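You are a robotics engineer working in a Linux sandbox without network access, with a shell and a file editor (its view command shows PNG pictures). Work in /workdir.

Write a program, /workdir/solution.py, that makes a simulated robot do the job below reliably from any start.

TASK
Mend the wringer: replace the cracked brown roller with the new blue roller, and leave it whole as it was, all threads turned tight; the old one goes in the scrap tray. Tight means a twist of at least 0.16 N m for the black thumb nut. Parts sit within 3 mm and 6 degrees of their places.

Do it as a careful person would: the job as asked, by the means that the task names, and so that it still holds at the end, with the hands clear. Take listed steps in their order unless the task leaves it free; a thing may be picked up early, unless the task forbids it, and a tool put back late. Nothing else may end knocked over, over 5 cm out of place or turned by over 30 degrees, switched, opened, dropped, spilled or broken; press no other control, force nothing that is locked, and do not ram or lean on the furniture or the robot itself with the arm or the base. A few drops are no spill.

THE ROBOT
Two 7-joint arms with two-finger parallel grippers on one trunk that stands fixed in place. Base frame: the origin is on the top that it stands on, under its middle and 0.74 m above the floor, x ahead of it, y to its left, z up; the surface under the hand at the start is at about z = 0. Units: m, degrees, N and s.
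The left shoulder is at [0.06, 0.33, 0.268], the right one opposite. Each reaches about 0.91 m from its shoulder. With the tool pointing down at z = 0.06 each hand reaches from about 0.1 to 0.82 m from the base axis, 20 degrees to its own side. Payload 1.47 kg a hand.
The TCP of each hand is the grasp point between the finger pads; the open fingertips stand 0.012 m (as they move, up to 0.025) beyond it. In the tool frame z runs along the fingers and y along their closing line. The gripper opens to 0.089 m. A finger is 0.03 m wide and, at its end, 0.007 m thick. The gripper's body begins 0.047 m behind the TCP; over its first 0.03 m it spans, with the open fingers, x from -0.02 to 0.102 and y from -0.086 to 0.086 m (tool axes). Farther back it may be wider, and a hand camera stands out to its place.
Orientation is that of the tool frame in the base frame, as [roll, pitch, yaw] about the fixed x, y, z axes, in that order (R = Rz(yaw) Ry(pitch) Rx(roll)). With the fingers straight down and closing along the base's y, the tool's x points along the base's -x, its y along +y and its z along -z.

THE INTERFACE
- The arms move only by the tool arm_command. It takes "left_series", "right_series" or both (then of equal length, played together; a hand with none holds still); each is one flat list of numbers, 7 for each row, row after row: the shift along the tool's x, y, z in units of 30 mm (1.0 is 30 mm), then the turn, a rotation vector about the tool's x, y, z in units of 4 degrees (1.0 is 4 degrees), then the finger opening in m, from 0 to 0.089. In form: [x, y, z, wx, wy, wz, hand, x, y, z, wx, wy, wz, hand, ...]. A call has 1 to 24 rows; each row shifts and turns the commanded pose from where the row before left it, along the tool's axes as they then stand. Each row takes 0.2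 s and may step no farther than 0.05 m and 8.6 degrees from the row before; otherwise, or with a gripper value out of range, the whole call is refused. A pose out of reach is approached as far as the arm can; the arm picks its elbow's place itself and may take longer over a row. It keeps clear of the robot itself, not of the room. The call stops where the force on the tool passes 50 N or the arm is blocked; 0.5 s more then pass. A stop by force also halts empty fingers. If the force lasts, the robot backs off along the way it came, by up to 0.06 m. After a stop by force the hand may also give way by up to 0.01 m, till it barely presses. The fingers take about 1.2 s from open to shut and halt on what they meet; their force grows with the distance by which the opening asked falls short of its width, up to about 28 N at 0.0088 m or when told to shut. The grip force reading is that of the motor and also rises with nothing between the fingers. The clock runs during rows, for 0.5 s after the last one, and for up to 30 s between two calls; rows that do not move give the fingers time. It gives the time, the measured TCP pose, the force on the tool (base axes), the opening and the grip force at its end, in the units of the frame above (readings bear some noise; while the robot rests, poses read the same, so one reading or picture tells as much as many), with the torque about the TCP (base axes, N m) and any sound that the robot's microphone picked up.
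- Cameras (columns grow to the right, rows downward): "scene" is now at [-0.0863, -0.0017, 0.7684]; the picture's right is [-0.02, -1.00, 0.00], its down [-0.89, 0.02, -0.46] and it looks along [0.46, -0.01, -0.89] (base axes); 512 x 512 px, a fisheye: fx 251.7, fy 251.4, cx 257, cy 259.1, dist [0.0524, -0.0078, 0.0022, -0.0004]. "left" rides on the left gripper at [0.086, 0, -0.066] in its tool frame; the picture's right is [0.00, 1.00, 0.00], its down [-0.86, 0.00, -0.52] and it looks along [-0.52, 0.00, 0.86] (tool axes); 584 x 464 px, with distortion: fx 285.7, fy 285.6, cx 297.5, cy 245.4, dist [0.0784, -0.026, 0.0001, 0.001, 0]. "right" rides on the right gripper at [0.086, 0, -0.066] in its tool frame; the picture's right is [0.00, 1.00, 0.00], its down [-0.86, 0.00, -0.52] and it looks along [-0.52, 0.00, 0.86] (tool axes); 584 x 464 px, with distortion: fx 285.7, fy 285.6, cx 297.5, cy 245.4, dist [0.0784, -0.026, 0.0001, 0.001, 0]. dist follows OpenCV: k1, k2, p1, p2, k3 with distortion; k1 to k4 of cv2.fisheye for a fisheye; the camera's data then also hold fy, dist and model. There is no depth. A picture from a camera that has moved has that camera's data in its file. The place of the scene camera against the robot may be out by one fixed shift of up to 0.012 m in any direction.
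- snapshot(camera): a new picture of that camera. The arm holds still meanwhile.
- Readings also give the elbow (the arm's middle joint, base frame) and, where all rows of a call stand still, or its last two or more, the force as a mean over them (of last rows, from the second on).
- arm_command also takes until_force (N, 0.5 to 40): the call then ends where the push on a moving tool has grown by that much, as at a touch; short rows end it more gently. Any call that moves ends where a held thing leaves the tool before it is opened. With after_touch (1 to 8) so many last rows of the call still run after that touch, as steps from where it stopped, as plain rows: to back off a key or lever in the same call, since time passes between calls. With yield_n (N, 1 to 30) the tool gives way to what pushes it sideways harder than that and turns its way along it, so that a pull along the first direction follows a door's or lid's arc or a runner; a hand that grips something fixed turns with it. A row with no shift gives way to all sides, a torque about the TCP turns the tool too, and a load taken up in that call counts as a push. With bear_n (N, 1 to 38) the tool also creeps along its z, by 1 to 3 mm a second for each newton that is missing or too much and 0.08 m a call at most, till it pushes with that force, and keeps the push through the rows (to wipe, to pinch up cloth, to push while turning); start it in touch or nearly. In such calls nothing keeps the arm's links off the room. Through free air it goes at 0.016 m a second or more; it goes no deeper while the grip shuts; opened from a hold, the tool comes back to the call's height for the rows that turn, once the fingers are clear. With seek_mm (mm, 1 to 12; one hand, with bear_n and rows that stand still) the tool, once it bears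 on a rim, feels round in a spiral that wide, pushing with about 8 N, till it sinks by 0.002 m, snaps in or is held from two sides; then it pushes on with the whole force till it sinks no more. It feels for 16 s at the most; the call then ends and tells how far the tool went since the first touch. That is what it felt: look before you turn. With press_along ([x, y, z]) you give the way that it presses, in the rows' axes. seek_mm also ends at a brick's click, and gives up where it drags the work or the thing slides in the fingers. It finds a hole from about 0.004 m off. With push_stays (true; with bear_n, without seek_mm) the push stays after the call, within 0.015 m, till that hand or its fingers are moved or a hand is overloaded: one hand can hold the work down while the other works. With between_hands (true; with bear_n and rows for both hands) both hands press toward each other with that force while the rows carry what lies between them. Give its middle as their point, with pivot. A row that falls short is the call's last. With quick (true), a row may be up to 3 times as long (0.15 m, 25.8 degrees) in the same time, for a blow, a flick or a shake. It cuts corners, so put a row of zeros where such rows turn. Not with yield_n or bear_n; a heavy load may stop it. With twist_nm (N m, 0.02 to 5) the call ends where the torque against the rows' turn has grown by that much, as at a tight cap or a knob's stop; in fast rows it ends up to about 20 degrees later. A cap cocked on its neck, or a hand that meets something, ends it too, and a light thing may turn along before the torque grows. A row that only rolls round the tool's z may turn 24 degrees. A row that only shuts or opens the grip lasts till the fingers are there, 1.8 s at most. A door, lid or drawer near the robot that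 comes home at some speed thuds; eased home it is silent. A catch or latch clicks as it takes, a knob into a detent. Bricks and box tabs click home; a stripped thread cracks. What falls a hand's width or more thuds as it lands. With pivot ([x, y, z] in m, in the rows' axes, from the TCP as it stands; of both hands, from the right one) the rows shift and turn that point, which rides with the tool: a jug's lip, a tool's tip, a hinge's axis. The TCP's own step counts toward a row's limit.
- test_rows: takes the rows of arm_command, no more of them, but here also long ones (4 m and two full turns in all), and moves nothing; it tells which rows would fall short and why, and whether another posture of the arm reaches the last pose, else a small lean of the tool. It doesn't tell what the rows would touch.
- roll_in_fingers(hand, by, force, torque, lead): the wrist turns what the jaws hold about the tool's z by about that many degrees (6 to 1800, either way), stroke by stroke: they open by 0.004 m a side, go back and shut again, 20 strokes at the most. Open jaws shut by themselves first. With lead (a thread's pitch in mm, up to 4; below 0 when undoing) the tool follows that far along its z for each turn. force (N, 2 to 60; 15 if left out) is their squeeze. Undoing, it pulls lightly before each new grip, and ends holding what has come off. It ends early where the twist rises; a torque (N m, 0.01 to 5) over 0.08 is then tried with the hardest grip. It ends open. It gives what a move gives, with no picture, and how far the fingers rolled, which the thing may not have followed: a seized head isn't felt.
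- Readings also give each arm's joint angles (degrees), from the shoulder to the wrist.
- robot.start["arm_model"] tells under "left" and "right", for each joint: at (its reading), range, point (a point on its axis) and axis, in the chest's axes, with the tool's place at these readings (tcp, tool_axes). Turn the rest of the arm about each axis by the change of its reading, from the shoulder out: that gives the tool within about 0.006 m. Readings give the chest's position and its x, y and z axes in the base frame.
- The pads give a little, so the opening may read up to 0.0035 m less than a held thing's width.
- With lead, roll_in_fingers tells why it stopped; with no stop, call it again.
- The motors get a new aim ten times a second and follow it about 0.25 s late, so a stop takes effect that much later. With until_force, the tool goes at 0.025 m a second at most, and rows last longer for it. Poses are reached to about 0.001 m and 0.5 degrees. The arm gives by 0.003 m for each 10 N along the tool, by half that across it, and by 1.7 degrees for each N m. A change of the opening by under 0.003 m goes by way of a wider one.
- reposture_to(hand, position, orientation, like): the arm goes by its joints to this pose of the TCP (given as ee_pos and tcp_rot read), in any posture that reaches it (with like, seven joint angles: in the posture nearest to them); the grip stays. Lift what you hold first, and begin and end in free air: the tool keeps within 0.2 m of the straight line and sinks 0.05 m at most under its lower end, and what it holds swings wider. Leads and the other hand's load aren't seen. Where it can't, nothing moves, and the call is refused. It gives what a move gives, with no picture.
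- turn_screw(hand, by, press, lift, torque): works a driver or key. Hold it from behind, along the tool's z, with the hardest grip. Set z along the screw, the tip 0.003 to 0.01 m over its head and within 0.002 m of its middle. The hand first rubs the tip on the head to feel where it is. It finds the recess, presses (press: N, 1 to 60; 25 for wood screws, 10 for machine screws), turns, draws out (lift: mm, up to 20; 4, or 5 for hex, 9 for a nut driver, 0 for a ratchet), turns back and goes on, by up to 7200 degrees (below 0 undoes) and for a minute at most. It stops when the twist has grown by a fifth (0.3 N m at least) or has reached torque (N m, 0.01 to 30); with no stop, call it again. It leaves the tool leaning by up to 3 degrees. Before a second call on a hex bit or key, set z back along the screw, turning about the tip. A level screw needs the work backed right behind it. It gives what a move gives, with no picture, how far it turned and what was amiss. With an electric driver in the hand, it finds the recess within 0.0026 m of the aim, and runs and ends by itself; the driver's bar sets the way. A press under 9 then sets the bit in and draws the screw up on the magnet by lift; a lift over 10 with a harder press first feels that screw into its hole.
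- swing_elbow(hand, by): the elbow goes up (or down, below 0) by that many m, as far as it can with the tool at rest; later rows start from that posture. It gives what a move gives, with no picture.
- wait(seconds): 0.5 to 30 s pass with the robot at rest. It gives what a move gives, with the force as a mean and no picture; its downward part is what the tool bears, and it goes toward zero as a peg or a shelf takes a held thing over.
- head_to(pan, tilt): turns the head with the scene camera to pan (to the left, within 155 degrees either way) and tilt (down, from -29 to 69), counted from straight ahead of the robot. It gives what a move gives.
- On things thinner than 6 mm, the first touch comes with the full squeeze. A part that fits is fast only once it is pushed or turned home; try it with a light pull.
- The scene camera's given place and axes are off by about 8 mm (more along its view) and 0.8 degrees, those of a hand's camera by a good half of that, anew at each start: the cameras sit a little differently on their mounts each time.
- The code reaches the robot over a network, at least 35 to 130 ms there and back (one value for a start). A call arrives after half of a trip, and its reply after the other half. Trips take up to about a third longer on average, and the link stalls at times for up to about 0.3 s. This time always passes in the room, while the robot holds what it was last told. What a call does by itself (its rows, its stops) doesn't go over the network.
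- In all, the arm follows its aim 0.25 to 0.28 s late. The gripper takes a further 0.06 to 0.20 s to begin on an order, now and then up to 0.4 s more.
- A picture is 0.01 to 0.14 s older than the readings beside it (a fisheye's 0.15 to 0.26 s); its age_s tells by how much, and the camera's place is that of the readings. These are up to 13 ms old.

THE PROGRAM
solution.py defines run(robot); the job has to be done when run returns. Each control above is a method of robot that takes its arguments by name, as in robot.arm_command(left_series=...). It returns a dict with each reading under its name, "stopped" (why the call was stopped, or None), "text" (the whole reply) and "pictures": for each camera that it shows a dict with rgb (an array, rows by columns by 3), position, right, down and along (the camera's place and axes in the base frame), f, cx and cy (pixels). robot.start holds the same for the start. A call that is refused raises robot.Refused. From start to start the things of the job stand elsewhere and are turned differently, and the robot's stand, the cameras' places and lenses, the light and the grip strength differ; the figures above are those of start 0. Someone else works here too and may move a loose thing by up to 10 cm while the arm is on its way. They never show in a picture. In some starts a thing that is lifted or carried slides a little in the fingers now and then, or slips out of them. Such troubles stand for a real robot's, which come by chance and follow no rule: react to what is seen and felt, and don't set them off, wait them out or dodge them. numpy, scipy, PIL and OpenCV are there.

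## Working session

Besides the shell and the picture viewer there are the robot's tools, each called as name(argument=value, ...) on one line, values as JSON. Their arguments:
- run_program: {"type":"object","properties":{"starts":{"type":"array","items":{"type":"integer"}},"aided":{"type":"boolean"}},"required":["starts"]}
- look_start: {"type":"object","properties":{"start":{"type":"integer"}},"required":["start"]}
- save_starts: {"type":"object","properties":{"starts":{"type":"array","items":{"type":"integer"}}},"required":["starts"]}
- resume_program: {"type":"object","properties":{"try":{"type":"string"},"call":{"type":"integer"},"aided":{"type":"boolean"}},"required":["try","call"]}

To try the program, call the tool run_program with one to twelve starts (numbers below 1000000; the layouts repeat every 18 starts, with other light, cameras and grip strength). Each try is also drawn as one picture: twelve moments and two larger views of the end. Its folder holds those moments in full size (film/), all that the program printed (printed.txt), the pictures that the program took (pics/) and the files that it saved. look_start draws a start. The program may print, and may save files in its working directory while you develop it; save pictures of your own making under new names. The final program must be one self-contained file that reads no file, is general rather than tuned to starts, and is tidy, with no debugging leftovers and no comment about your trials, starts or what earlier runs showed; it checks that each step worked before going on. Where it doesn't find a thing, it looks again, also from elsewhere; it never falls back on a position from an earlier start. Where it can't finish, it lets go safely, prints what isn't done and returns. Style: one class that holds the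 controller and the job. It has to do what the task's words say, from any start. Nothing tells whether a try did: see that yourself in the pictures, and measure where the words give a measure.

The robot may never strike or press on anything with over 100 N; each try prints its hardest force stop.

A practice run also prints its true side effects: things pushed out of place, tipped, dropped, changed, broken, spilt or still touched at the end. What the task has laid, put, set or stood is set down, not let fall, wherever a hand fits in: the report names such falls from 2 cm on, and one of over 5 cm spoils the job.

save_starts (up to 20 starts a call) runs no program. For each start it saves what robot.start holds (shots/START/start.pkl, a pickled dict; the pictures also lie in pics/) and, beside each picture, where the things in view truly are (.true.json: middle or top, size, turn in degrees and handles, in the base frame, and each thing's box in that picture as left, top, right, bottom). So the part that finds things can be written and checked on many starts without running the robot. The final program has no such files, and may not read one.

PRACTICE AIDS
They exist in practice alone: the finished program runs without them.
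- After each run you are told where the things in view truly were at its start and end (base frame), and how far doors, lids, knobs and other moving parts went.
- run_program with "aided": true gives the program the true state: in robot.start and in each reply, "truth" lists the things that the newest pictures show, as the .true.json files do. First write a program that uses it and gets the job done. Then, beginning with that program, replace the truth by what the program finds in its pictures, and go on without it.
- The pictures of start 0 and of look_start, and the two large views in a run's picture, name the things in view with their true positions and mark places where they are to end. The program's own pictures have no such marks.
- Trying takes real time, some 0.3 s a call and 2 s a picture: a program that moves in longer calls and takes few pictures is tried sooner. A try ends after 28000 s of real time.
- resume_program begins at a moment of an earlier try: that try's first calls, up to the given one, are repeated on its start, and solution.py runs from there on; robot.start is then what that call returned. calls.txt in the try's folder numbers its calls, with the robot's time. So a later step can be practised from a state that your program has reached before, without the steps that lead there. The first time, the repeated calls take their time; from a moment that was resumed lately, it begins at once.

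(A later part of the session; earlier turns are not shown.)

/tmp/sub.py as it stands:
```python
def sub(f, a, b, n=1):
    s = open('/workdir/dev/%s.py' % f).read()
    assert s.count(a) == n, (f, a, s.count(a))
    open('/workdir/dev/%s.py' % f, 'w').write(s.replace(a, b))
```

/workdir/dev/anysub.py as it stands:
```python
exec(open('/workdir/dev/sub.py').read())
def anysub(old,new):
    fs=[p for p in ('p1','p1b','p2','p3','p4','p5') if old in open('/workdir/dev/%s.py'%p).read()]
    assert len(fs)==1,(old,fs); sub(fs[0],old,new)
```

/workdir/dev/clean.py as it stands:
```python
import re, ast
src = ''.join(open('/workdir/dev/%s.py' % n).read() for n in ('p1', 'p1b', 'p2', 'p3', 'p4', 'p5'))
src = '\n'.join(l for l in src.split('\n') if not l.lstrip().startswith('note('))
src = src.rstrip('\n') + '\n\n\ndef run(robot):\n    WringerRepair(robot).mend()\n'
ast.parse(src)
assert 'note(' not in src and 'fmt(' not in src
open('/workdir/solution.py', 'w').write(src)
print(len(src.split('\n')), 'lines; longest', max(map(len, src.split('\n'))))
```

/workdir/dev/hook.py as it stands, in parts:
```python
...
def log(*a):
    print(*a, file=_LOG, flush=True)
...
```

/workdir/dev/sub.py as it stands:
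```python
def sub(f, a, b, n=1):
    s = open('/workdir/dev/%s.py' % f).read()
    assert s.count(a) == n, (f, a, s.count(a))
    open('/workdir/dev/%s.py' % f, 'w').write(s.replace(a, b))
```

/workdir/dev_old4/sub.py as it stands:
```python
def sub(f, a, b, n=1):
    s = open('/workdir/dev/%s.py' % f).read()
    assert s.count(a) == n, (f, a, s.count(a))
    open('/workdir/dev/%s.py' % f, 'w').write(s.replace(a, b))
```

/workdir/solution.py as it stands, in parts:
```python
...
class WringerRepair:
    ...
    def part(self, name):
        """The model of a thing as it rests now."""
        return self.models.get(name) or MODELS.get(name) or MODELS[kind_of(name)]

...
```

```bash
cd /workdir && sed -n 311,605p dev/p5.py
```

```text
            self.move(hand, self.steadied(hand, shift(z=-0.007) @ aim), step=0.003, until_force=force)
            if (self.tool(hand) - aim)[2, 3] < 0.0015:
                return

    def askew(self, hand, name, has_caught):
        """Whether a held bearing has slid too far in the fingers to go into its slot."""
        if kind_of(name) != 'bearing':
            return False
        pixels = self.brass_shift(self.look(hand), self.tool(hand) @ self.held[2])
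        note('askew', name, pixels)
        return has_caught if pixels is None else pixels > 8

    def fit_in(self, hand, name, put):
        """Lowers a held part onto its rods or into its slots, feeling round where it catches."""
        entry, fingers = ENTRY[kind_of(name)], turn('z', bearing_of(put[:3, 1]) - 90)
        if kind_of(name) == 'nut':
            put = shift(z=self.sag(hand, name)) @ put
        for offset in SEARCH:
            aim = shift(*fingers[:3, :2] @ offset) @ put
            self.settle(hand, shift(z=entry + 0.012) @ aim, 0.0008)
            if not self.holding(hand) or self.askew(hand, name, offset.any()):
                return False
            self.lower(hand, aim, entry)
            height = (self.tool(hand) - put)[2, 3]
            note('fit in', name, np.round(offset, 4), round(1000 * height, 1), np.round(1000 * (self.tool(hand) - aim)[:2, 3], 1))
            if not self.holding(hand) or height < min(0.007, entry / 2):
                return self.holding(hand)
        return False

    def dropped(self, hand, name):
        """Notes that a part has left the fingers, and looks whether it lies in its seat or where else.

        A bearing's spring that has stayed in the fingers is parked first."""
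        note('DROPPED', name, fmt(self.tool(hand)), self.width(hand))
        pose, seat = self.tool(hand) @ self.held[2], self.seat(name)
        below = self.poses[name] = beneath(pose)
        if spring_of(name) and self.width(hand) > self.opening[hand] + 0.004 and self.squeeze(hand, spring_of(name)):
            self.held = hand, spring_of(name), self.held[2]
            self.lay_aside(hand, spring_of(name))
        else:
            self.let_go(hand, name)
        if np.linalg.norm((pose - seat)[:2, 3]) < 0.02 and in_wringer(pose):
            seat = min(self.seats_for(name), key=lambda option: gap(option[1], pose)[1])[1]
            if self.confirm(self.round_about(seat, self.part(name).overhead), name, seat):
                self.poses[name] = seat
                self.seated.add(name)
                return
        place, score = self.match(self.round_about(below, 0.25, 20), name, below[:3, 3], 0.2)
        self.poses[name] = shift(*(place - below)[:3, 3] * (score > 0.3)) @ below
        self.review(name)

    def deliver(self, hand, name, put, target):
        """Takes the held part to its target; False if it ends up elsewhere."""
        if self.carry(hand, name, put):
            if not in_wringer(target) and self.set_down(hand, name, put, target):
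                return True
            if in_wringer(target) and self.fit_in(hand, name, put):
                self.poses[name] = target
                self.seated.add(name)
                if kind_of(name) != 'nut':
                    self.let_go(hand, name)
                return True
        self.lay_aside(hand, name)
        return in_wringer(target) and name in self.seated

    def lay_aside(self, hand, name):
        """Parks the part that a hand holds, or looks for it if it has left the fingers."""
        for _ in range(4):
            if not self.holding(hand):
                return self.dropped(hand, name)
            self.poses[name] = self.tool(hand) @ self.held[2]
            plan = self.plan(hand, name, self.parking(name))
            if not plan:
                self.move(hand, shift(z=0.03) @ self.tool(hand), step=0.005, until_force=10)
            elif self.carry(hand, name, plan[1]) and self.set_down(hand, name, *plan[1:]):
                return None
        return self.put_down(hand, name)

    def put_down(self, hand, name):
        """Lowers the held part straight down till something bears it, and lets go."""
        self.move(hand, at_height(self.tool(hand), 0.015), step=0.004, until_force=3)
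        self.poses[name] = beneath(self.tool(hand) @ self.held[2])
        self.let_go(hand, name)

    def attempt(self, name, targets):
        """Takes a part to one of the (cost, pose) that `targets(name)` lists; False if it has not got there yet.

        A toppled part is only turned up, and one that lies awkwardly is only brought to a handier place."""
        if name not in self.seated:
            self.locate(name)
        toppled = self.part(name).turns_to
        choice = self.choose(name, self.parking(name) if toppled else targets(name))
        if not choice:
            self.rake(name)
            return False
        hand, (pick, put, target), final = choice
        goal = put @ inv(pick) @ self.poses[name]
        note('plan', name, hand, final, fmt(pick), np.round(pick[:3, 2], 2), fmt(put), np.round(put[:3, 2], 2))
        moved = self.close_in(hand, name, pick) and self.deliver(hand, name, goal @ inv(self.held[2]), target)
        return moved and final and not toppled

    def transfer(self, name, targets):
        """Tries till a part is at a target. Where that drags on, the parts that crowd it are moved away."""
        for count in range(20):
            try:
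                if self.attempt(name, targets):
                    return
            except RuntimeError:
                if count > 8 or not self.crowd(name):
                    raise
            for other in self.crowd(name) if count > 1 else ():
                note('crowded by', other)
                with contextlib.suppress(RuntimeError):
                    self.attempt(other, self.parking)
        raise RuntimeError(f'the {name} does not get to its place')

    def park(self, name):
        if not any(self.on_table(self.poses[name]) or self.attempt(name, self.parking) for _ in range(8)):
            raise RuntimeError(f'the {name} does not get out of the wringer')

    # ---- the nuts

    def on_rod(self, hand, name, rise, heading):
        """Tool pose for a nut that stands `rise` above the bar; the heading counts from the arm's azimuth."""
        place = placed(self.poses['wringer'], SEATS[name][:3, 3])
        return shift(*place) @ shift(z=NUT_GRIP + rise) @ downward(self.azimuth(hand, place) + heading)

    def roll_to(self, hand, heading, pitch=0.0, **options):
        now = self.heading(hand, self.tool(hand))
        count = int(abs(now - heading) / 23.9) + 1
        step = (now - heading) / count
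        return self.send(hand, [[0, 0, pitch * step / 360 / 0.03, 0, 0, step / 4, self.opening[hand]]] * count, **options)

    def comes_off(self, hand):
        start = self.tool(hand)
        if not self.move(hand, shift(z=0.007) @ start, step=0.002, until_force=4) or not self.holding(hand):
            return True
        self.move(hand, start)
        return False

    def grasp_nut(self, hand, name, rise, heading):
        """Takes a new grip on a nut that is on its rod."""
        aim = self.on_rod(hand, name, rise, heading)
        if gap(self.tool(hand), aim)[0] < 0.012:
            self.grip(hand, 0.042)
            self.roll_to(hand, heading)
        else:
            self.opening[hand] = MODELS['nut'].opening
            if (not self.travel(hand, self.on_rod(hand, name, rise + 0.03, 0)) or self.roll_to(hand, heading)
                    or self.move(hand, aim, step=0.005, until_force=8)):
                raise RuntimeError(f'the fingers do not get round the {name}')
        self.settle(hand, aim, 0.001)
        return self.squeeze(hand, name)

    def recentre(self, name, grips):
        """Corrects what the cameras tell by the tool poses at which the fingers were shut on a nut on its rod."""
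        rod = placed(self.poses['wringer'], SEATS[name][:3, 3])
        misses = [tool[:2, 1] @ (placed(tool, [0, 0, NUT_GRIP - MODELS['nut'].z]) - rod)[:2] for tool in grips]
        change = shift(*np.linalg.lstsq([tool[:2, 1] for tool in grips], misses, rcond=0.1)[0])
        self.correction = change @ self.correction
        self.poses = {thing: change @ pose for thing, pose in self.poses.items()}
        note('recentre', fmt(change), fmt(self.poses['wringer']))

    def unscrew(self, name):
        hand, grips = self.hands[0], []
        for stroke in range(20):
            rise = min(stroke * PITCH * STROKE / 360, THREAD)
            if not self.grasp_nut(hand, name, rise, -STROKE / 2):
                raise RuntimeError(f'the {name} is not between the fingers')
            start = self.tool(hand)
            self.roll_to(hand, STROKE / 2, PITCH)
            if rise < THREAD / 2:
                grips += [start, self.tool(hand)]
            elif self.comes_off(hand):
                self.recentre(name, grips)
                self.held = hand, name, inv(shift(z=NUT_GRIP) @ downward())
                self.seated.discard(name)
                self.lay_aside(hand, name)
                return self.park(name)
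        raise RuntimeError(f'the {name} does not come off')

    def run_down(self, hand, name):
        """Turns a nut from the tip of its rod down the thread; True if it meets the bar."""
        for stroke in range(14):
            rise = max(THREAD - stroke * PITCH * STROKE / 360, 0)
            if (stroke or not self.held) and not self.grasp_nut(hand, name, rise, STROKE / 2):
                break
            if self.roll_to(hand, -STROKE / 2, PITCH, twist_nm=0.12):
                return rise < THREAD / 2
        return False

    def tighten(self, hand):
        for _ in range(4):
            self.state = self.robot.roll_in_fingers(hand=hand, by=360, force=30, torque=TWIST, lead=1000 * PITCH)
            note('tight', self.state['stopped'], self.state.get('fingers rolled'))
            if 'rose to the torque' in (self.state['stopped'] or ''):
                return True
        return False

    def screw_on(self, name):
        hand, home = self.hands[0], self.poses['wringer'] @ SEATS[name]
        for _ in range(4):
            self.transfer(name, self.seats_for)
            tight = self.run_down(hand, name) and self.tighten(hand)
            self.let_go(hand, name)
            pose, support = self.fit(self.circle(hand, home, 0.05), MODELS['nut'], home, (0.003, 0.003, 0.006, 0, 0, 0))
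            note('nut at', tight, fmt(pose), support)
            self.poses[name] = pose
            if support < 0.5:
                self.seated.discard(name)
                self.poses[name] = beneath(home)
            elif tight and gap(pose, home)[0] < 0.0025:
                return
            else:
                self.unscrew(name)
        raise RuntimeError(f'the {name} does not get tight')

    # ---- the job

    def seats_for(self, name):
        return [(0.0, self.seat(name)), (1.0, self.seat(name) @ turn('z', 180))]

    def in_tray(self, name):
        self.locate('tray')
        return [(0.0, self.poses['tray'] @ shift(z=0.004) @ turn('z', yaw)) for yaw in (0, 180)]

    def lies_in_tray(self, name):
        if name in self.seated:
            return False
        if not self.recognise(self.locate('tray'), name, self.poses[name]):
            self.locate(name)
        ends = placed(inv(self.poses['tray']) @ self.poses[name], [[-0.118, 0, 0], [0.118, 0, 0]])
        note('in tray', np.round(ends, 3).tolist())
        return np.all(np.abs(ends[:, :2]) < [0.14, 0.05])

    def scrap(self, name):
        """Sees to it that a roller lies in the tray. One that falls into it is set down anew if a hand can get at it."""
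        for _ in range(4):
            if self.lies_in_tray(name):
                return
            try:
                self.transfer(name, self.in_tray)
            except RuntimeError:
                if not self.lies_in_tray(name):
                    raise
        raise RuntimeError(f'the {name} does not stay in the tray')

    def found_astray(self, name):
        """Whether a part that was felt to go into its seat lies somewhere else after all."""
        with contextlib.suppress(RuntimeError):
            self.locate(name, beneath(self.poses[name]))
            self.seated.discard(name)
        return name not in self.seated

    def put_in(self, name):
        """Puts a part in its seat and looks at it there; a bearing that has lost its spring gets it back."""
        for _ in range(3):
            self.transfer(name, self.seats_for)
            views = self.round_about(self.poses[name], self.part(name).overhead)
            if self.confirm(views, name, self.poses[name]) or not self.found_astray(name):
                self.check_spring(views, name)
                if spring_of(name) in self.loose_parts(name):
                    self.put_in(spring_of(name))
                return
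        raise RuntimeError(f'the {name} does not stay in its seat')

    def withdraw(self):
        if self.held:
            hand, name, _ = self.held
            if name in self.seated or not self.holding(hand):
                self.let_go(hand, name)
            else:
                self.put_down(hand, name)
        for hand in HANDS:
            self.stow(hand)

    def mend(self):
        steps = [('take off', self.unscrew, ('far nut', 'near nut')),
                 ('lift out', self.park, ('bar', 'far bearing', 'near bearing')),
                 ('scrap', self.scrap, ('old roller',)),
                 ('put in', self.put_in, ('new roller', 'near bearing', 'far bearing', 'bar')),
                 ('screw on', self.screw_on, ('near nut', 'far nut')),
                 ('check', self.scrap, ('old roller',))]
        to_do = [(verb, action, name) for verb, action, names in steps for name in names]
        try:
            self.find_things()
            self.measure_wringer()
            while to_do:
                _, action, name = to_do[0]
                action(name)
                to_do.pop(0)
        except (RuntimeError, ValueError, self.robot.Refused) as trouble:
            note(__import__('traceback').format_exc())
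            print(f'Stopped, as {trouble}. Not done:', ', '.join(f'{verb} the {name}' for verb, _, name in to_do))
        self.withdraw()
```

```bash
cd /workdir && cat dev/t48.py; grep -nE "^# " runs/031_start339/log.txt | cut -c1-230 | tail -50
```

```text
import re,glob
R=[]
for f in sorted(glob.glob('/workdir/runs/0[123]*/log.txt')):
    if int(f.split('/')[-2][:3])<19: continue
    true=None
    for l in open(f):
        if l.startswith('  true'): true=l
        if l.startswith('# recognise') and l.count("[('")==1 and l.count("('")==2:
            F=re.findall(r"\('(.*?)', \(\[(.*?), (.*?), .*?\], .*?\), \(?([0-9.]+)\)?, \(?([0-9.]+)",l)
            a,b=[float(x[3])+float(x[4]) for x in F]
            if a>1.1: R.append((round(a-b,2),f.split('/')[-2],F[0][0],F[1][0],F[0][1:],true[7:70] if true else ''))
print(len(R))
for r in sorted(R)[:22]: print(r)
388:# recognise new roller ([141.8, 529.0, 0.0], 159.0) [('new roller', ([145.2, 529.9, 0.0], 162.2), (0.89), (0.8))]
390:# plan new roller left True ([145.9, 532.0, 35.8], -17.8) [-0.04 -0.13 -0.99] ([202.0, 319.9, 116.4], -90.0) [-0.44  0.   -0.9 ]
396:# confirm new roller ([145.2, 530.6, 0.0], 162.6) 0.88 0.7 0.4
415:# fit in new roller [0. 0.] -0.3 [0.5 0.6]
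431:# confirm new roller ([195.2, 321.5, 82.0], -90.0) 0.73 1.6 0.1
444:# match near bearing ([51.8, 668.4, 0.0], 0.0) 1.48
445:# recognise near bearing ([51.8, 668.4, 0.0], 0.0) [('bearing', ([51.7, 670.5, 0.0], -60.1), (0.9), (0.71)), ('edgewise bearing', ([50.9, 669.9, 0.0], 29.1), (0.44), (0.55))]
447:# plan near bearing left True ([61.9, 676.3, 33.7], -150.1) [-0.46 -0.26 -0.85] ([206.7, 424.9, 141.7], 180.0) [-0.53  0.   -0.85]
453:# confirm near bearing ([52.8, 670.9, 0.0], -60.3) 0.94 1.2 0.2
466:# askew near bearing 1
472:# fit in near bearing [0. 0.] 1.4 [0.4 0.5]
488:# confirm near bearing ([195.2, 426.0, 108.0], -91.1) 0.66 1.1 1.0
501:# match far bearing ([330.5, 229.2, 0.0], 0.0) 1.44
502:# recognise far bearing ([330.5, 229.2, 0.0], 0.0) [('bearing', ([330.4, 228.8, 0.0], -178.7), (0.89), (0.86)), ('edgewise bearing', ([330.7, 229.9, 0.0], -92.1), (0.53), (0.59))]
504:# plan far bearing left True ([330.7, 217.2, 33.7], 91.3) [-0.01  0.53 -0.85] ([206.6, 214.9, 141.7], 180.0) [-0.53  0.   -0.85]
508:# confirm far bearing ([330.1, 228.0, 0.0], -178.3) 0.86 0.9 0.4
520:# askew far bearing 1
526:# fit in far bearing [0. 0.] -0.4 [-0.3  0.3]
542:# confirm far bearing ([194.9, 215.6, 108.0], -89.7) 0.63 0.7 0.4
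556:# match bar ([109.2, 790.3, 0.0], 0.0) 0.98
557:# recognise bar ([109.2, 790.3, 0.0], 0.0) [('bar', ([108.9, 790.2, 0.0], 0.2), (0.87), (0.83))]
605:# plan bar left True ([121.2, 790.2, 31.2], -179.8) [-0.5  -0.   -0.87] ([194.9, 307.6, 197.2], 90.0) [ 0.    0.5  -0.87]
611:# confirm bar ([108.9, 790.6, 0.0], 0.2) 0.9 0.4 0.0
628:# fit in bar [0. 0.] 0.7 [-0.8 -0.8]
644:# confirm bar ([194.4, 319.9, 166.0], -90.1) 0.69 0.5 0.0
656:# match near nut ([430.1, 607.4, 0.0], 0.0) 1.15
657:# recognise near nut ([430.1, 607.4, 0.0], 0.0) [('upturned nut', ([429.9, 606.8, 0.0], -163.6), (0.87), (0.86)), ('nut', ([430.0, 606.8, 0.0], -163.6), (0.86), (0.85))]
659:# plan near nut left True ([431.4, 613.1, 30.3], 76.4) [-0.06 -0.25 -0.97] ([448.4, 655.2, 27.9], -13.6) [ 0.84 -0.2  -0.5 ]
663:# confirm near nut ([428.2, 602.4, 0.0], -163.6) 0.88 4.6 0.0
675:# set down near nut -0.5 True
692:# match near nut ([485.4, 649.7, 0.0], 0.0) 1.12
693:# recognise near nut ([485.4, 649.7, 0.0], 0.0) [('nut', ([485.9, 649.6, 0.0], -163.6), (0.73), (0.86)), ('upturned nut', ([486.9, 649.4, 0.0], -163.6), (0.52), (0.81))]
695:# plan near nut left True ([485.9, 649.6, 26.9], 31.4) [ 0. -0. -1.] ([195.0, 469.9, 222.4], 45.0) [ 0. -0. -1.]
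699:# confirm near nut ([486.1, 649.7, 0.0], -163.6) 0.74 0.2 0.0
709:# sag near nut ([191.6, 471.3, 215.8], -150.5) ([191.6, 471.3, 216.1], -150.5) 0.99
718:# fit in near nut [0. 0.] -1.0 [0.2 0.1]
755:# tight the twist at the wrist rose to the torque asked for 1.0
767:# nut at True ([195.0, 470.1, 185.8], -90.0) 0.87762713
781:# match far nut ([349.4, 90.2, 0.0], 0.0) 1.14
782:# recognise far nut ([349.4, 90.2, 0.0], 0.0) [('nut', ([349.9, 90.3, 0.0], 100.2), (0.87), (0.9)), ('upturned nut', ([349.9, 90.0, 0.0], 100.2), (0.44), (0.82))]
784:# plan far nut left True ([349.9, 90.3, 26.9], -34.8) [-0. -0. -1.] ([194.9, 169.9, 222.4], -45.0) [-0. -0. -1.]
788:# confirm far nut ([350.2, 90.1, 0.0], 100.2) 0.88 0.4 0.0
800:# sag far nut ([194.3, 171.8, 216.0], 90.0) ([194.3, 171.8, 215.5], 90.0) 0.94
805:# fit in far nut [0. 0.] -1.9 [-0.1  0.2]
844:# tight the twist at the wrist rose to the torque asked for 1.0
856:# nut at True ([194.8, 170.0, 186.3], -90.0) 0.8630357
870:# match tray ([250.0, -30.3, 0.0], 177.0) 0.47
871:# recognise tray ([250.0, -30.3, 0.0], 177.0) [('tray', ([266.0, -30.1, 0.0], 179.6), (0.73), (0.78))]
872:# recognise old roller ([266.3, -32.8, 4.0], 179.6) [('old roller', ([266.4, -32.6, 4.0], 179.4), (0.98), (0.8))]
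873:# in tray [[-0.118, 0.003, 0.004], [0.118, 0.002, 0.004]]
```

```bash
cd /workdir && python3 dev/t48.py | cut -c1-200; python3 - <<'E'
import re,glob
R=[]
for f in sorted(glob.glob('/workdir/runs/0[123]*/log.txt')):
    if int(f.split('/')[-2][:3])<19: continue
    for l in open(f):
        if l.startswith('# recognise') and l.count("[('")==1 and l.count("('")==2:
            F=re.findall(r"\('(.*?)', \(\[(.*?), (.*?), .*?\], .*?\), \(?([0-9.]+)\)?, \(?([0-9.]+)",l)
            a,b=[float(x[3])+float(x[4]) for x in F]
            if a>1.1 and ' ' in F[0][0]: R.append((round(a-b,2),f.split('/')[-2],F[0][0],F[1][0]))
for r in sorted(R): print(r)
E
```

```text
366
(0.0, '021_start203', 'edgewise bearing', 'lying bearing', ('416.9', '111.2', '0.56', '0.59'), "[('bearing', [0.419, 0.11, 0.017], -49.0, 133), (' spring', [0.")
(0.0, '021_start203', 'edgewise bearing', 'lying bearing', ('418.5', '111.6', '0.5', '0.61'), "[('bearing', [0.419, 0.11, 0.017], -49.0, 133), (' spring', [0.")
(0.0, '021_start203', 'edgewise bearing', 'lying bearing', ('418.5', '111.8', '0.5', '0.61'), "[('bearing', [0.419, 0.11, 0.017], -49.0, 133), (' spring', [0.")
(0.0, '021_start203', 'edgewise bearing', 'lying bearing', ('418.6', '112.2', '0.65', '0.49'), "[('bearing', [0.419, 0.11, 0.017], -49.0, 133), (' spring', [0.")
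(0.0, '021_start203', 'lying bearing', 'edgewise bearing', ('416.9', '111.7', '0.52', '0.59'), "[('bearing', [0.419, 0.11, 0.017], -49.0, 133), (' spring', [0.")
(0.0, '022_start228', 'lying bearing', 'edgewise bearing', ('411.7', '110.7', '0.89', '0.78'), "[('bearing', [0.414, 0.116, 0.012], -20.0, 90), (' spring', [0.")
(0.0, '022_start231', 'edgewise bearing', 'lying bearing', ('496.6', '11.7', '0.91', '0.83'), "[('bearing', [0.498, 0.017, 0.012], 165.0, 90), (' spring', [0.")
(0.01, '022_start228', 'edgewise bearing', 'lying bearing', ('350.7', '249.1', '0.88', '0.88'), "[('bearing', [0.351, 0.255, 0.012], -3.0, 90), (' spring', [0.3")
(0.01, '022_start228', 'edgewise bearing', 'lying bearing', ('410.0', '109.2', '0.91', '0.89'), "[('bearing', [0.412, 0.115, 0.012], -18.0, 90), ('umb nut', [0.")
(0.01, '022_start231', 'edgewise bearing', 'lying bearing', ('347.2', '247.9', '0.85', '0.74'), "[('bearing', [0.343, 0.251, 0.012], -120.0, 90), (' spring', [0")
(0.02, '021_start203', 'edgewise bearing', 'lying bearing', ('418.2', '111.4', '0.52', '0.6'), "[('bearing', [0.419, 0.11, 0.017], -49.0, 133), (' spring', [0.")
(0.02, '021_start203', 'edgewise bearing', 'lying bearing', ('418.5', '113.0', '0.71', '0.49'), "[('bearing', [0.419, 0.11, 0.017], -49.0, 133), (' spring', [0.")
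(0.02, '021_start203', 'lying bearing', 'edgewise bearing', ('418.7', '111.5', '0.63', '0.49'), "[('bearing', [0.419, 0.11, 0.017], -49.0, 133), (' spring', [0.")
(0.02, '021_start203', 'lying bearing', 'edgewise bearing', ('418.8', '111.7', '0.61', '0.5'), "[('bearing', [0.419, 0.11, 0.017], -49.0, 133), (' spring', [0.")
(0.02, '021_start203', 'lying bearing', 'edgewise bearing', ('419.3', '114.8', '0.71', '0.47'), "[('bearing', [0.418, 0.11, 0.017], -49.0, 133), ('bearing', [0.")
(0.02, '022_start228', 'edgewise bearing', 'lying bearing', ('352.0', '246.6', '0.86', '0.76'), "[('bearing', [0.352, 0.253, 0.012], 4.0, 90), (' spring', [0.35")
(0.02, '022_start228', 'edgewise bearing', 'lying bearing', ('410.3', '110.0', '0.92', '0.9'), "[('bearing', [0.412, 0.115, 0.012], -23.0, 90), ('umb nut', [0.")
(0.02, '031_start339', 'upturned nut', 'nut', ('429.9', '606.8', '0.87', '0.86'), "[('umb nut', [0.43, 0.607, 0.009], 0.0, 0), ('bearing', [0.196,")
(0.03, '020_start206', 'edgewise bearing', 'lying bearing', ('465.6', '377.5', '0.9', '0.83'), "[('bearing', [0.462, 0.382, 0.012], -145.0, 90), (' spring', [0")
(0.03, '020_start213', 'edgewise bearing', 'lying bearing', ('299.6', '196.1', '0.85', '0.88'), "[('bearing', [0.297, 0.201, 0.012], -149.0, 90), (' spring', [0")
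(0.03, '021_start203', 'edgewise bearing', 'lying bearing', ('418.3', '111.3', '0.51', '0.62'), "[('bearing', [0.419, 0.11, 0.017], -49.0, 133), (' spring', [0.")
(0.03, '021_start203', 'lying bearing', 'edgewise bearing', ('416.8', '111.9', '0.59', '0.6'), "[('bearing', [0.419, 0.11, 0.017], -49.0, 133), (' spring', [0.")
(0.0, '021_start203', 'edgewise bearing', 'lying bearing')
(0.0, '021_start203', 'edgewise bearing', 'lying bearing')
(0.0, '021_start203', 'edgewise bearing', 'lying bearing')
(0.0, '021_start203', 'edgewise bearing', 'lying bearing')
(0.0, '021_start203', 'lying bearing', 'edgewise bearing')
(0.0, '022_start228', 'lying bearing', 'edgewise bearing')
(0.0, '022_start231', 'edgewise bearing', 'lying bearing')
(0.01, '022_start228', 'edgewise bearing', 'lying bearing')
(0.01, '022_start228', 'edgewise bearing', 'lying bearing')
(0.01, '022_start231', 'edgewise bearing', 'lying bearing')
(0.02, '021_start203', 'edgewise bearing', 'lying bearing')
(0.02, '021_start203', 'edgewise bearing', 'lying bearing')
(0.02, '021_start203', 'lying bearing', 'edgewise bearing')
(0.02, '021_start203', 'lying bearing', 'edgewise bearing')
(0.02, '021_start203', 'lying bearing', 'edgewise bearing')
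(0.02, '022_start228', 'edgewise bearing', 'lying bearing')
(0.02, '022_start228', 'edgewise bearing', 'lying bearing')
(0.02, '031_start339', 'upturned nut', 'nut')
(0.03, '020_start206', 'edgewise bearing', 'lying bearing')
(0.03, '020_start213', 'edgewise bearing', 'lying bearing')
(0.03, '021_start203', 'edgewise bearing', 'lying bearing')
(0.03, '021_start203', 'lying bearing', 'edgewise bearing')
(0.03, '021_start203', 'lying bearing', 'edgewise bearing')
(0.03, '022_start228', 'edgewise bearing', 'lying bearing')
(0.03, '022_start231', 'edgewise bearing', 'lying bearing')
(0.04, '020_start213', 'edgewise bearing', 'lying bearing')
(0.04, '022_start228', 'edgewise bearing', 'lying bearing')
(0.04, '022_start228', 'edgewise bearing', 'lying bearing')
(0.04, '022_start228', 'lying bearing', 'edgewise bearing')
(0.04, '029_start310', 'edgewise bearing', 'bearing')
(0.05, '020_start206', 'edgewise bearing', 'lying bearing')
(0.05, '020_start213', 'edgewise bearing', 'lying bearing')
(0.05, '021_start203', 'edgewise bearing', 'lying bearing')
(0.05, '021_start203', 'edgewise bearing', 'lying bearing')
(0.05, '022_start228', 'edgewise bearing', 'lying bearing')
(0.05, '022_start228', 'lying bearing', 'edgewise bearing')
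(0.05, '022_start231', 'edgewise bearing', 'lying bearing')
(0.05, '029_start310', 'edgewise bearing', 'lying bearing')
(0.06, '020_start206', 'edgewise bearing', 'bearing')
(0.06, '021_start203', 'edgewise bearing', 'lying bearing')
(0.06, '021_start203', 'lying bearing', 'edgewise bearing')
(0.06, '021_start203', 'lying bearing', 'edgewise bearing')
(0.06, '022_start228', 'edgewise bearing', 'lying bearing')
(0.06, '022_start228', 'edgewise bearing', 'lying bearing')
(0.07, '021_start203', 'lying bearing', 'edgewise bearing')
(0.07, '022_start228', 'edgewise bearing', 'lying bearing')
(0.07, '022_start228', 'edgewise bearing', 'lying bearing')
(0.07, '022_start231', 'edgewise bearing', 'lying bearing')
(0.07, '022_start231', 'edgewise bearing', 'lying bearing')
(0.08, '021_start203', 'edgewise bearing', 'lying bearing')
(0.08, '022_start228', 'edgewise bearing', 'lying bearing')
(0.08, '022_start231', 'edgewise bearing', 'lying bearing')
(0.09, '019_start41', 'edgewise bearing', 'lying bearing')
(0.09, '019_start41', 'edgewise bearing', 'lying bearing')
(0.09, '022_start228', 'edgewise bearing', 'lying bearing')
(0.09, '022_start228', 'edgewise bearing', 'lying bearing')
(0.1, '020_start213', 'edgewise bearing', 'lying bearing')
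(0.1, '022_start231', 'edgewise bearing', 'lying bearing')
(0.11, '022_start231', 'edgewise bearing', 'lying bearing')
(0.12, '026_start226', 'lying bearing', 'edgewise bearing')
(0.13, '022_start231', 'edgewise bearing', 'lying bearing')
(0.14, '029_start310', 'edgewise bearing', 'lying bearing')
(0.37, '022_start231', 'upturned nut', 'nut')
(0.38, '030_start310', 'upturned nut', 'nut')
(0.39, '020_start213', 'lying spring', 'spring')
(0.4, '020_start213', 'lying spring', 'spring')
(0.4, '022_start231', 'upturned nut', 'nut')
(0.41, '022_start231', 'lying nut', 'nut')
(0.41, '030_start310', 'lying spring', 'spring')
(0.42, '022_start231', 'lying nut', 'nut')
(0.42, '022_start231', 'lying nut', 'nut')
(0.42, '030_start310', 'lying spring', 'spring')
(0.44, '020_start213', 'lying spring', 'spring')
(0.44, '030_start310', 'lying spring', 'spring')
(0.45, '022_start231', 'upturned nut', 'nut')
(0.48, '020_start213', 'lying spring', 'spring')
(0.48, '022_start231', 'lying nut', 'nut')
(0.49, '030_start310', 'upturned nut', 'nut')
(0.51, '020_start213', 'lying spring', 'spring')
(0.51, '030_start310', 'lying spring', 'spring')
(0.53, '030_start310', 'lying nut', 'upturned nut')
(0.54, '022_start228', 'lying spring', 'spring')
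(0.54, '022_start228', 'lying spring', 'spring')
(0.57, '022_start228', 'lying spring', 'spring')
(0.61, '020_start213', 'lying spring', 'spring')
(0.65, '022_start228', 'lying spring', 'spring')
```

```bash
cd /workdir && python3 - <<'E'
exec(open('/workdir/dev/anysub.py').read())
anysub("""    itself its pattern may mislead.
""","""    itself its pattern may mislead; handicap: by how much it must fit better than a commoner look-alike.
""")
anysub("overhead=0.08, doubt=(0,), turns_to=None,","overhead=0.08, doubt=(0,), handicap=0.0, turns_to=None,")
anysub("turns_to='lying nut', period=0)","turns_to='lying nut', period=0, handicap=0.15)")
anysub("fits.append((support + cover - 5 * level, support, cover, kind, pose))","fits.append((support + cover - 5 * level - part.handicap, support, cover, kind, pose))")
E
python3 dev/clean.py && python3 -m pyflakes solution.py 2>&1 | head; grep -n "handicap" solution.py; md5sum solution.py
```

```text
1578 lines; longest 137
python3.13: No module named pyflakes
155:    itself its pattern may mislead; handicap: by how much it must fit better than a commoner look-alike.
160:                 overhead=0.08, doubt=(0,), handicap=0.0, turns_to=None, turn_leans=(-15, 60), loose=False)
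210:MODELS['upturned nut'] = toppled('nut', 0.0055, turn('y', 180), turns_to='lying nut', period=0, handicap=0.15)
1096:                fits.append((support + cover - 5 * level - part.handicap, support, cover, kind, pose))
cd33bdf22022d4392d0e3466d04e2e78  solution.py
```

```bash
cd /workdir && python3 - <<'E'
import ast
src=open('solution.py').read(); t=ast.parse(src)
for f in ast.walk(t):
    if isinstance(f,ast.FunctionDef):
        st={n.id for n in ast.walk(f) if isinstance(n,ast.Name) and isinstance(n.ctx,ast.Store)}
        ld={n.id for n in ast.walk(f) if isinstance(n,ast.Name) and isinstance(n.ctx,ast.Load)}
        args={a.arg for a in f.args.args}
        u=(st|args)-ld-{'_','self'}
        if u: print(f.name,u)
names=[n.name for n in ast.walk(t) if isinstance(n,ast.FunctionDef)]+[x.id for n in t.body if isinstance(n,ast.Assign) for tg in n.targets for x in ast.walk(tg) if isinstance(x,ast.Name) and isinstance(x.ctx,ast.Store)]
import re
for n in names:
    if len(re.findall(r'\b'+n+r'\b',src))<2: print('unused',n)
for i,l in enumerate(src.split('\n')):
    if len(l)>125: print(i+1,len(l),l[:90])
print([l for l in src.split('\n') if '#' in l])
E
```

```text
in_tray {'name'}
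unused __init__
207 137                     outlined=[cylinder(0.008, (0.001, 0.029), sides=24)], z=0.015, width=0
252 126         inward = np.linalg.solve(np.transpose([-np.sin(leans), np.cos(leans)]), heights - 
254 126         return [[tools(0, z, heading, lean, (0,), 0, inward) for z, heading, lean in zip(h
823 127                 level.append(shift(*self.shoulder(hand)) @ turn('z', azimuth) @ shift(radi
843 129                 if room > 0.002 and self.pillar_gap(placed(steps[-1], load)) > 0.015 and s
1091 126             yaws = np.arange(0, part.period or 1, 30) if is_small(name) else [wrap(2 * (be
1182 126                 farthest = max(np.linalg.norm(pose[:2, 3] - self.shoulder(hand)) for pose 
["# Sizes of the parts (m). A thing's frame stands under its middle, x along the wringer's axis.", '# Where the parts sit in the wringer, whose x points to the crank, and how far above that they enter it.', '# Offsets along and across the fingers at which a part is tried where it catches.', '    # ---- kinematics', '    # ---- motion', '    # ---- vision', '    # ---- the room', '    # ---- planning', '    # ---- moving about', '    # ---- finding things', '    # ---- handling parts', '    # ---- the nuts', '    # ---- the job']
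```

```bash
cd /workdir && awk 'length>120 {print NR": "length": "$0}' solution.py
```

```text
159: 122:     usual = dict(outlined=solids, hiding=[], hues=(), period=180, offsets=(0,), headings=(0, 180), leans=(0,), rolls=(0,),
174: 121:     grips = dict(opening=0.052, headings=range(0, 360, 15), leans=(0, -25, 45), depths=(part.z - 0.0075, part.z - 0.012))
189: 122:                       ('dark', patch(0.02, 0.02, 0.2, ROD_SPAN), 0.2), ('dark', patch(0.02, 0.02, 0.2, -ROD_SPAN), 0.2)]),
196: 125:                  [('wood', patch(0.336, 0.034, 0.015), 1.7), ('wood', patch(0.36, 0.08, 0.015), -1.7)], 'wood', (3, -1, 0.6),
197: 123:                  overhead=0.2, z=0.01, width=0.034, opening=0.052, depths=(0.0078, 0.004, 0.0), offsets=(0, 0.025, -0.025),
207: 137:                     outlined=[cylinder(0.008, (0.001, 0.029), sides=24)], z=0.015, width=0.018, opening=0.034, depths=(0.003,), **ROUND),
252: 126:         inward = np.linalg.solve(np.transpose([-np.sin(leans), np.cos(leans)]), heights - 0.0025 - 0.015 * abs(np.sin(leans)))
254: 126:         return [[tools(0, z, heading, lean, (0,), 0, inward) for z, heading, lean in zip(heights, headings, part.turn_leans)]]
772: 121:         costs = np.linalg.norm(places[..., :2] - home[:2, 3], axis=2) * 4 + np.maximum(abs(radius - 0.42) - 0.12, 0) * 15
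823: 127:                 level.append(shift(*self.shoulder(hand)) @ turn('z', azimuth) @ shift(radius) @ downward(heading) @ spin(tilt))
843: 129:                 if room > 0.002 and self.pillar_gap(placed(steps[-1], load)) > 0.015 and self.solve(hand, steps[-1]) is not None:
871: 122:         if joints is None or abs(joints[4]) > 110 or self.headroom(maps[0], self.forward(hand, joints)[1][5] + WRIST) < 0:
919: 121:             for _, path, pick, put, target in (way for way in sorted(ways, key=first) if way[2].tobytes() not in barred):
1058: 124:             guesses = [pose @ shift(*offset) for offset in box((0, -0.012, 0.012), (0, -0.012, 0.012, -0.024, 0.024), (0,))]
1086: 122:         last, fits, views = bearing_of(self.poses.get(name, place)[:3, 0]), [], self.singled_out(views, name, place[2, 3])
1091: 126:             yaws = np.arange(0, part.period or 1, 30) if is_small(name) else [wrap(2 * (bearing_of(place[:3, 0]) - last)) / 2]
1093: 121:                 pose, support = self.fit(views, part, shift(*place[:2, 3], level) @ turn('z', last + yaw) @ shift(along))
1182: 126:                 farthest = max(np.linalg.norm(pose[:2, 3] - self.shoulder(hand)) for pose in (self.poses[name], places[0][1]))
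1184: 121:                     if np.linalg.norm((self.tool(hand) - self.poses[name])[:2, 3]) > 0.06 or self.tool(hand)[2, 3] > 0.4:
1197: 121:         top, stroke = shift(*-0.004 * way) @ at_height(beneath(self.poses[name]), points[:, 2].max()), shift(*0.03 * way)
1415: 122:         return self.send(hand, [[0, 0, pitch * step / 360 / 0.03, 0, 0, step / 4, self.opening[hand]]] * count, **options)
1516: 121:         """Sees to it that a roller lies in the tray. One that falls into it is set down anew if a hand can get at it."""
```

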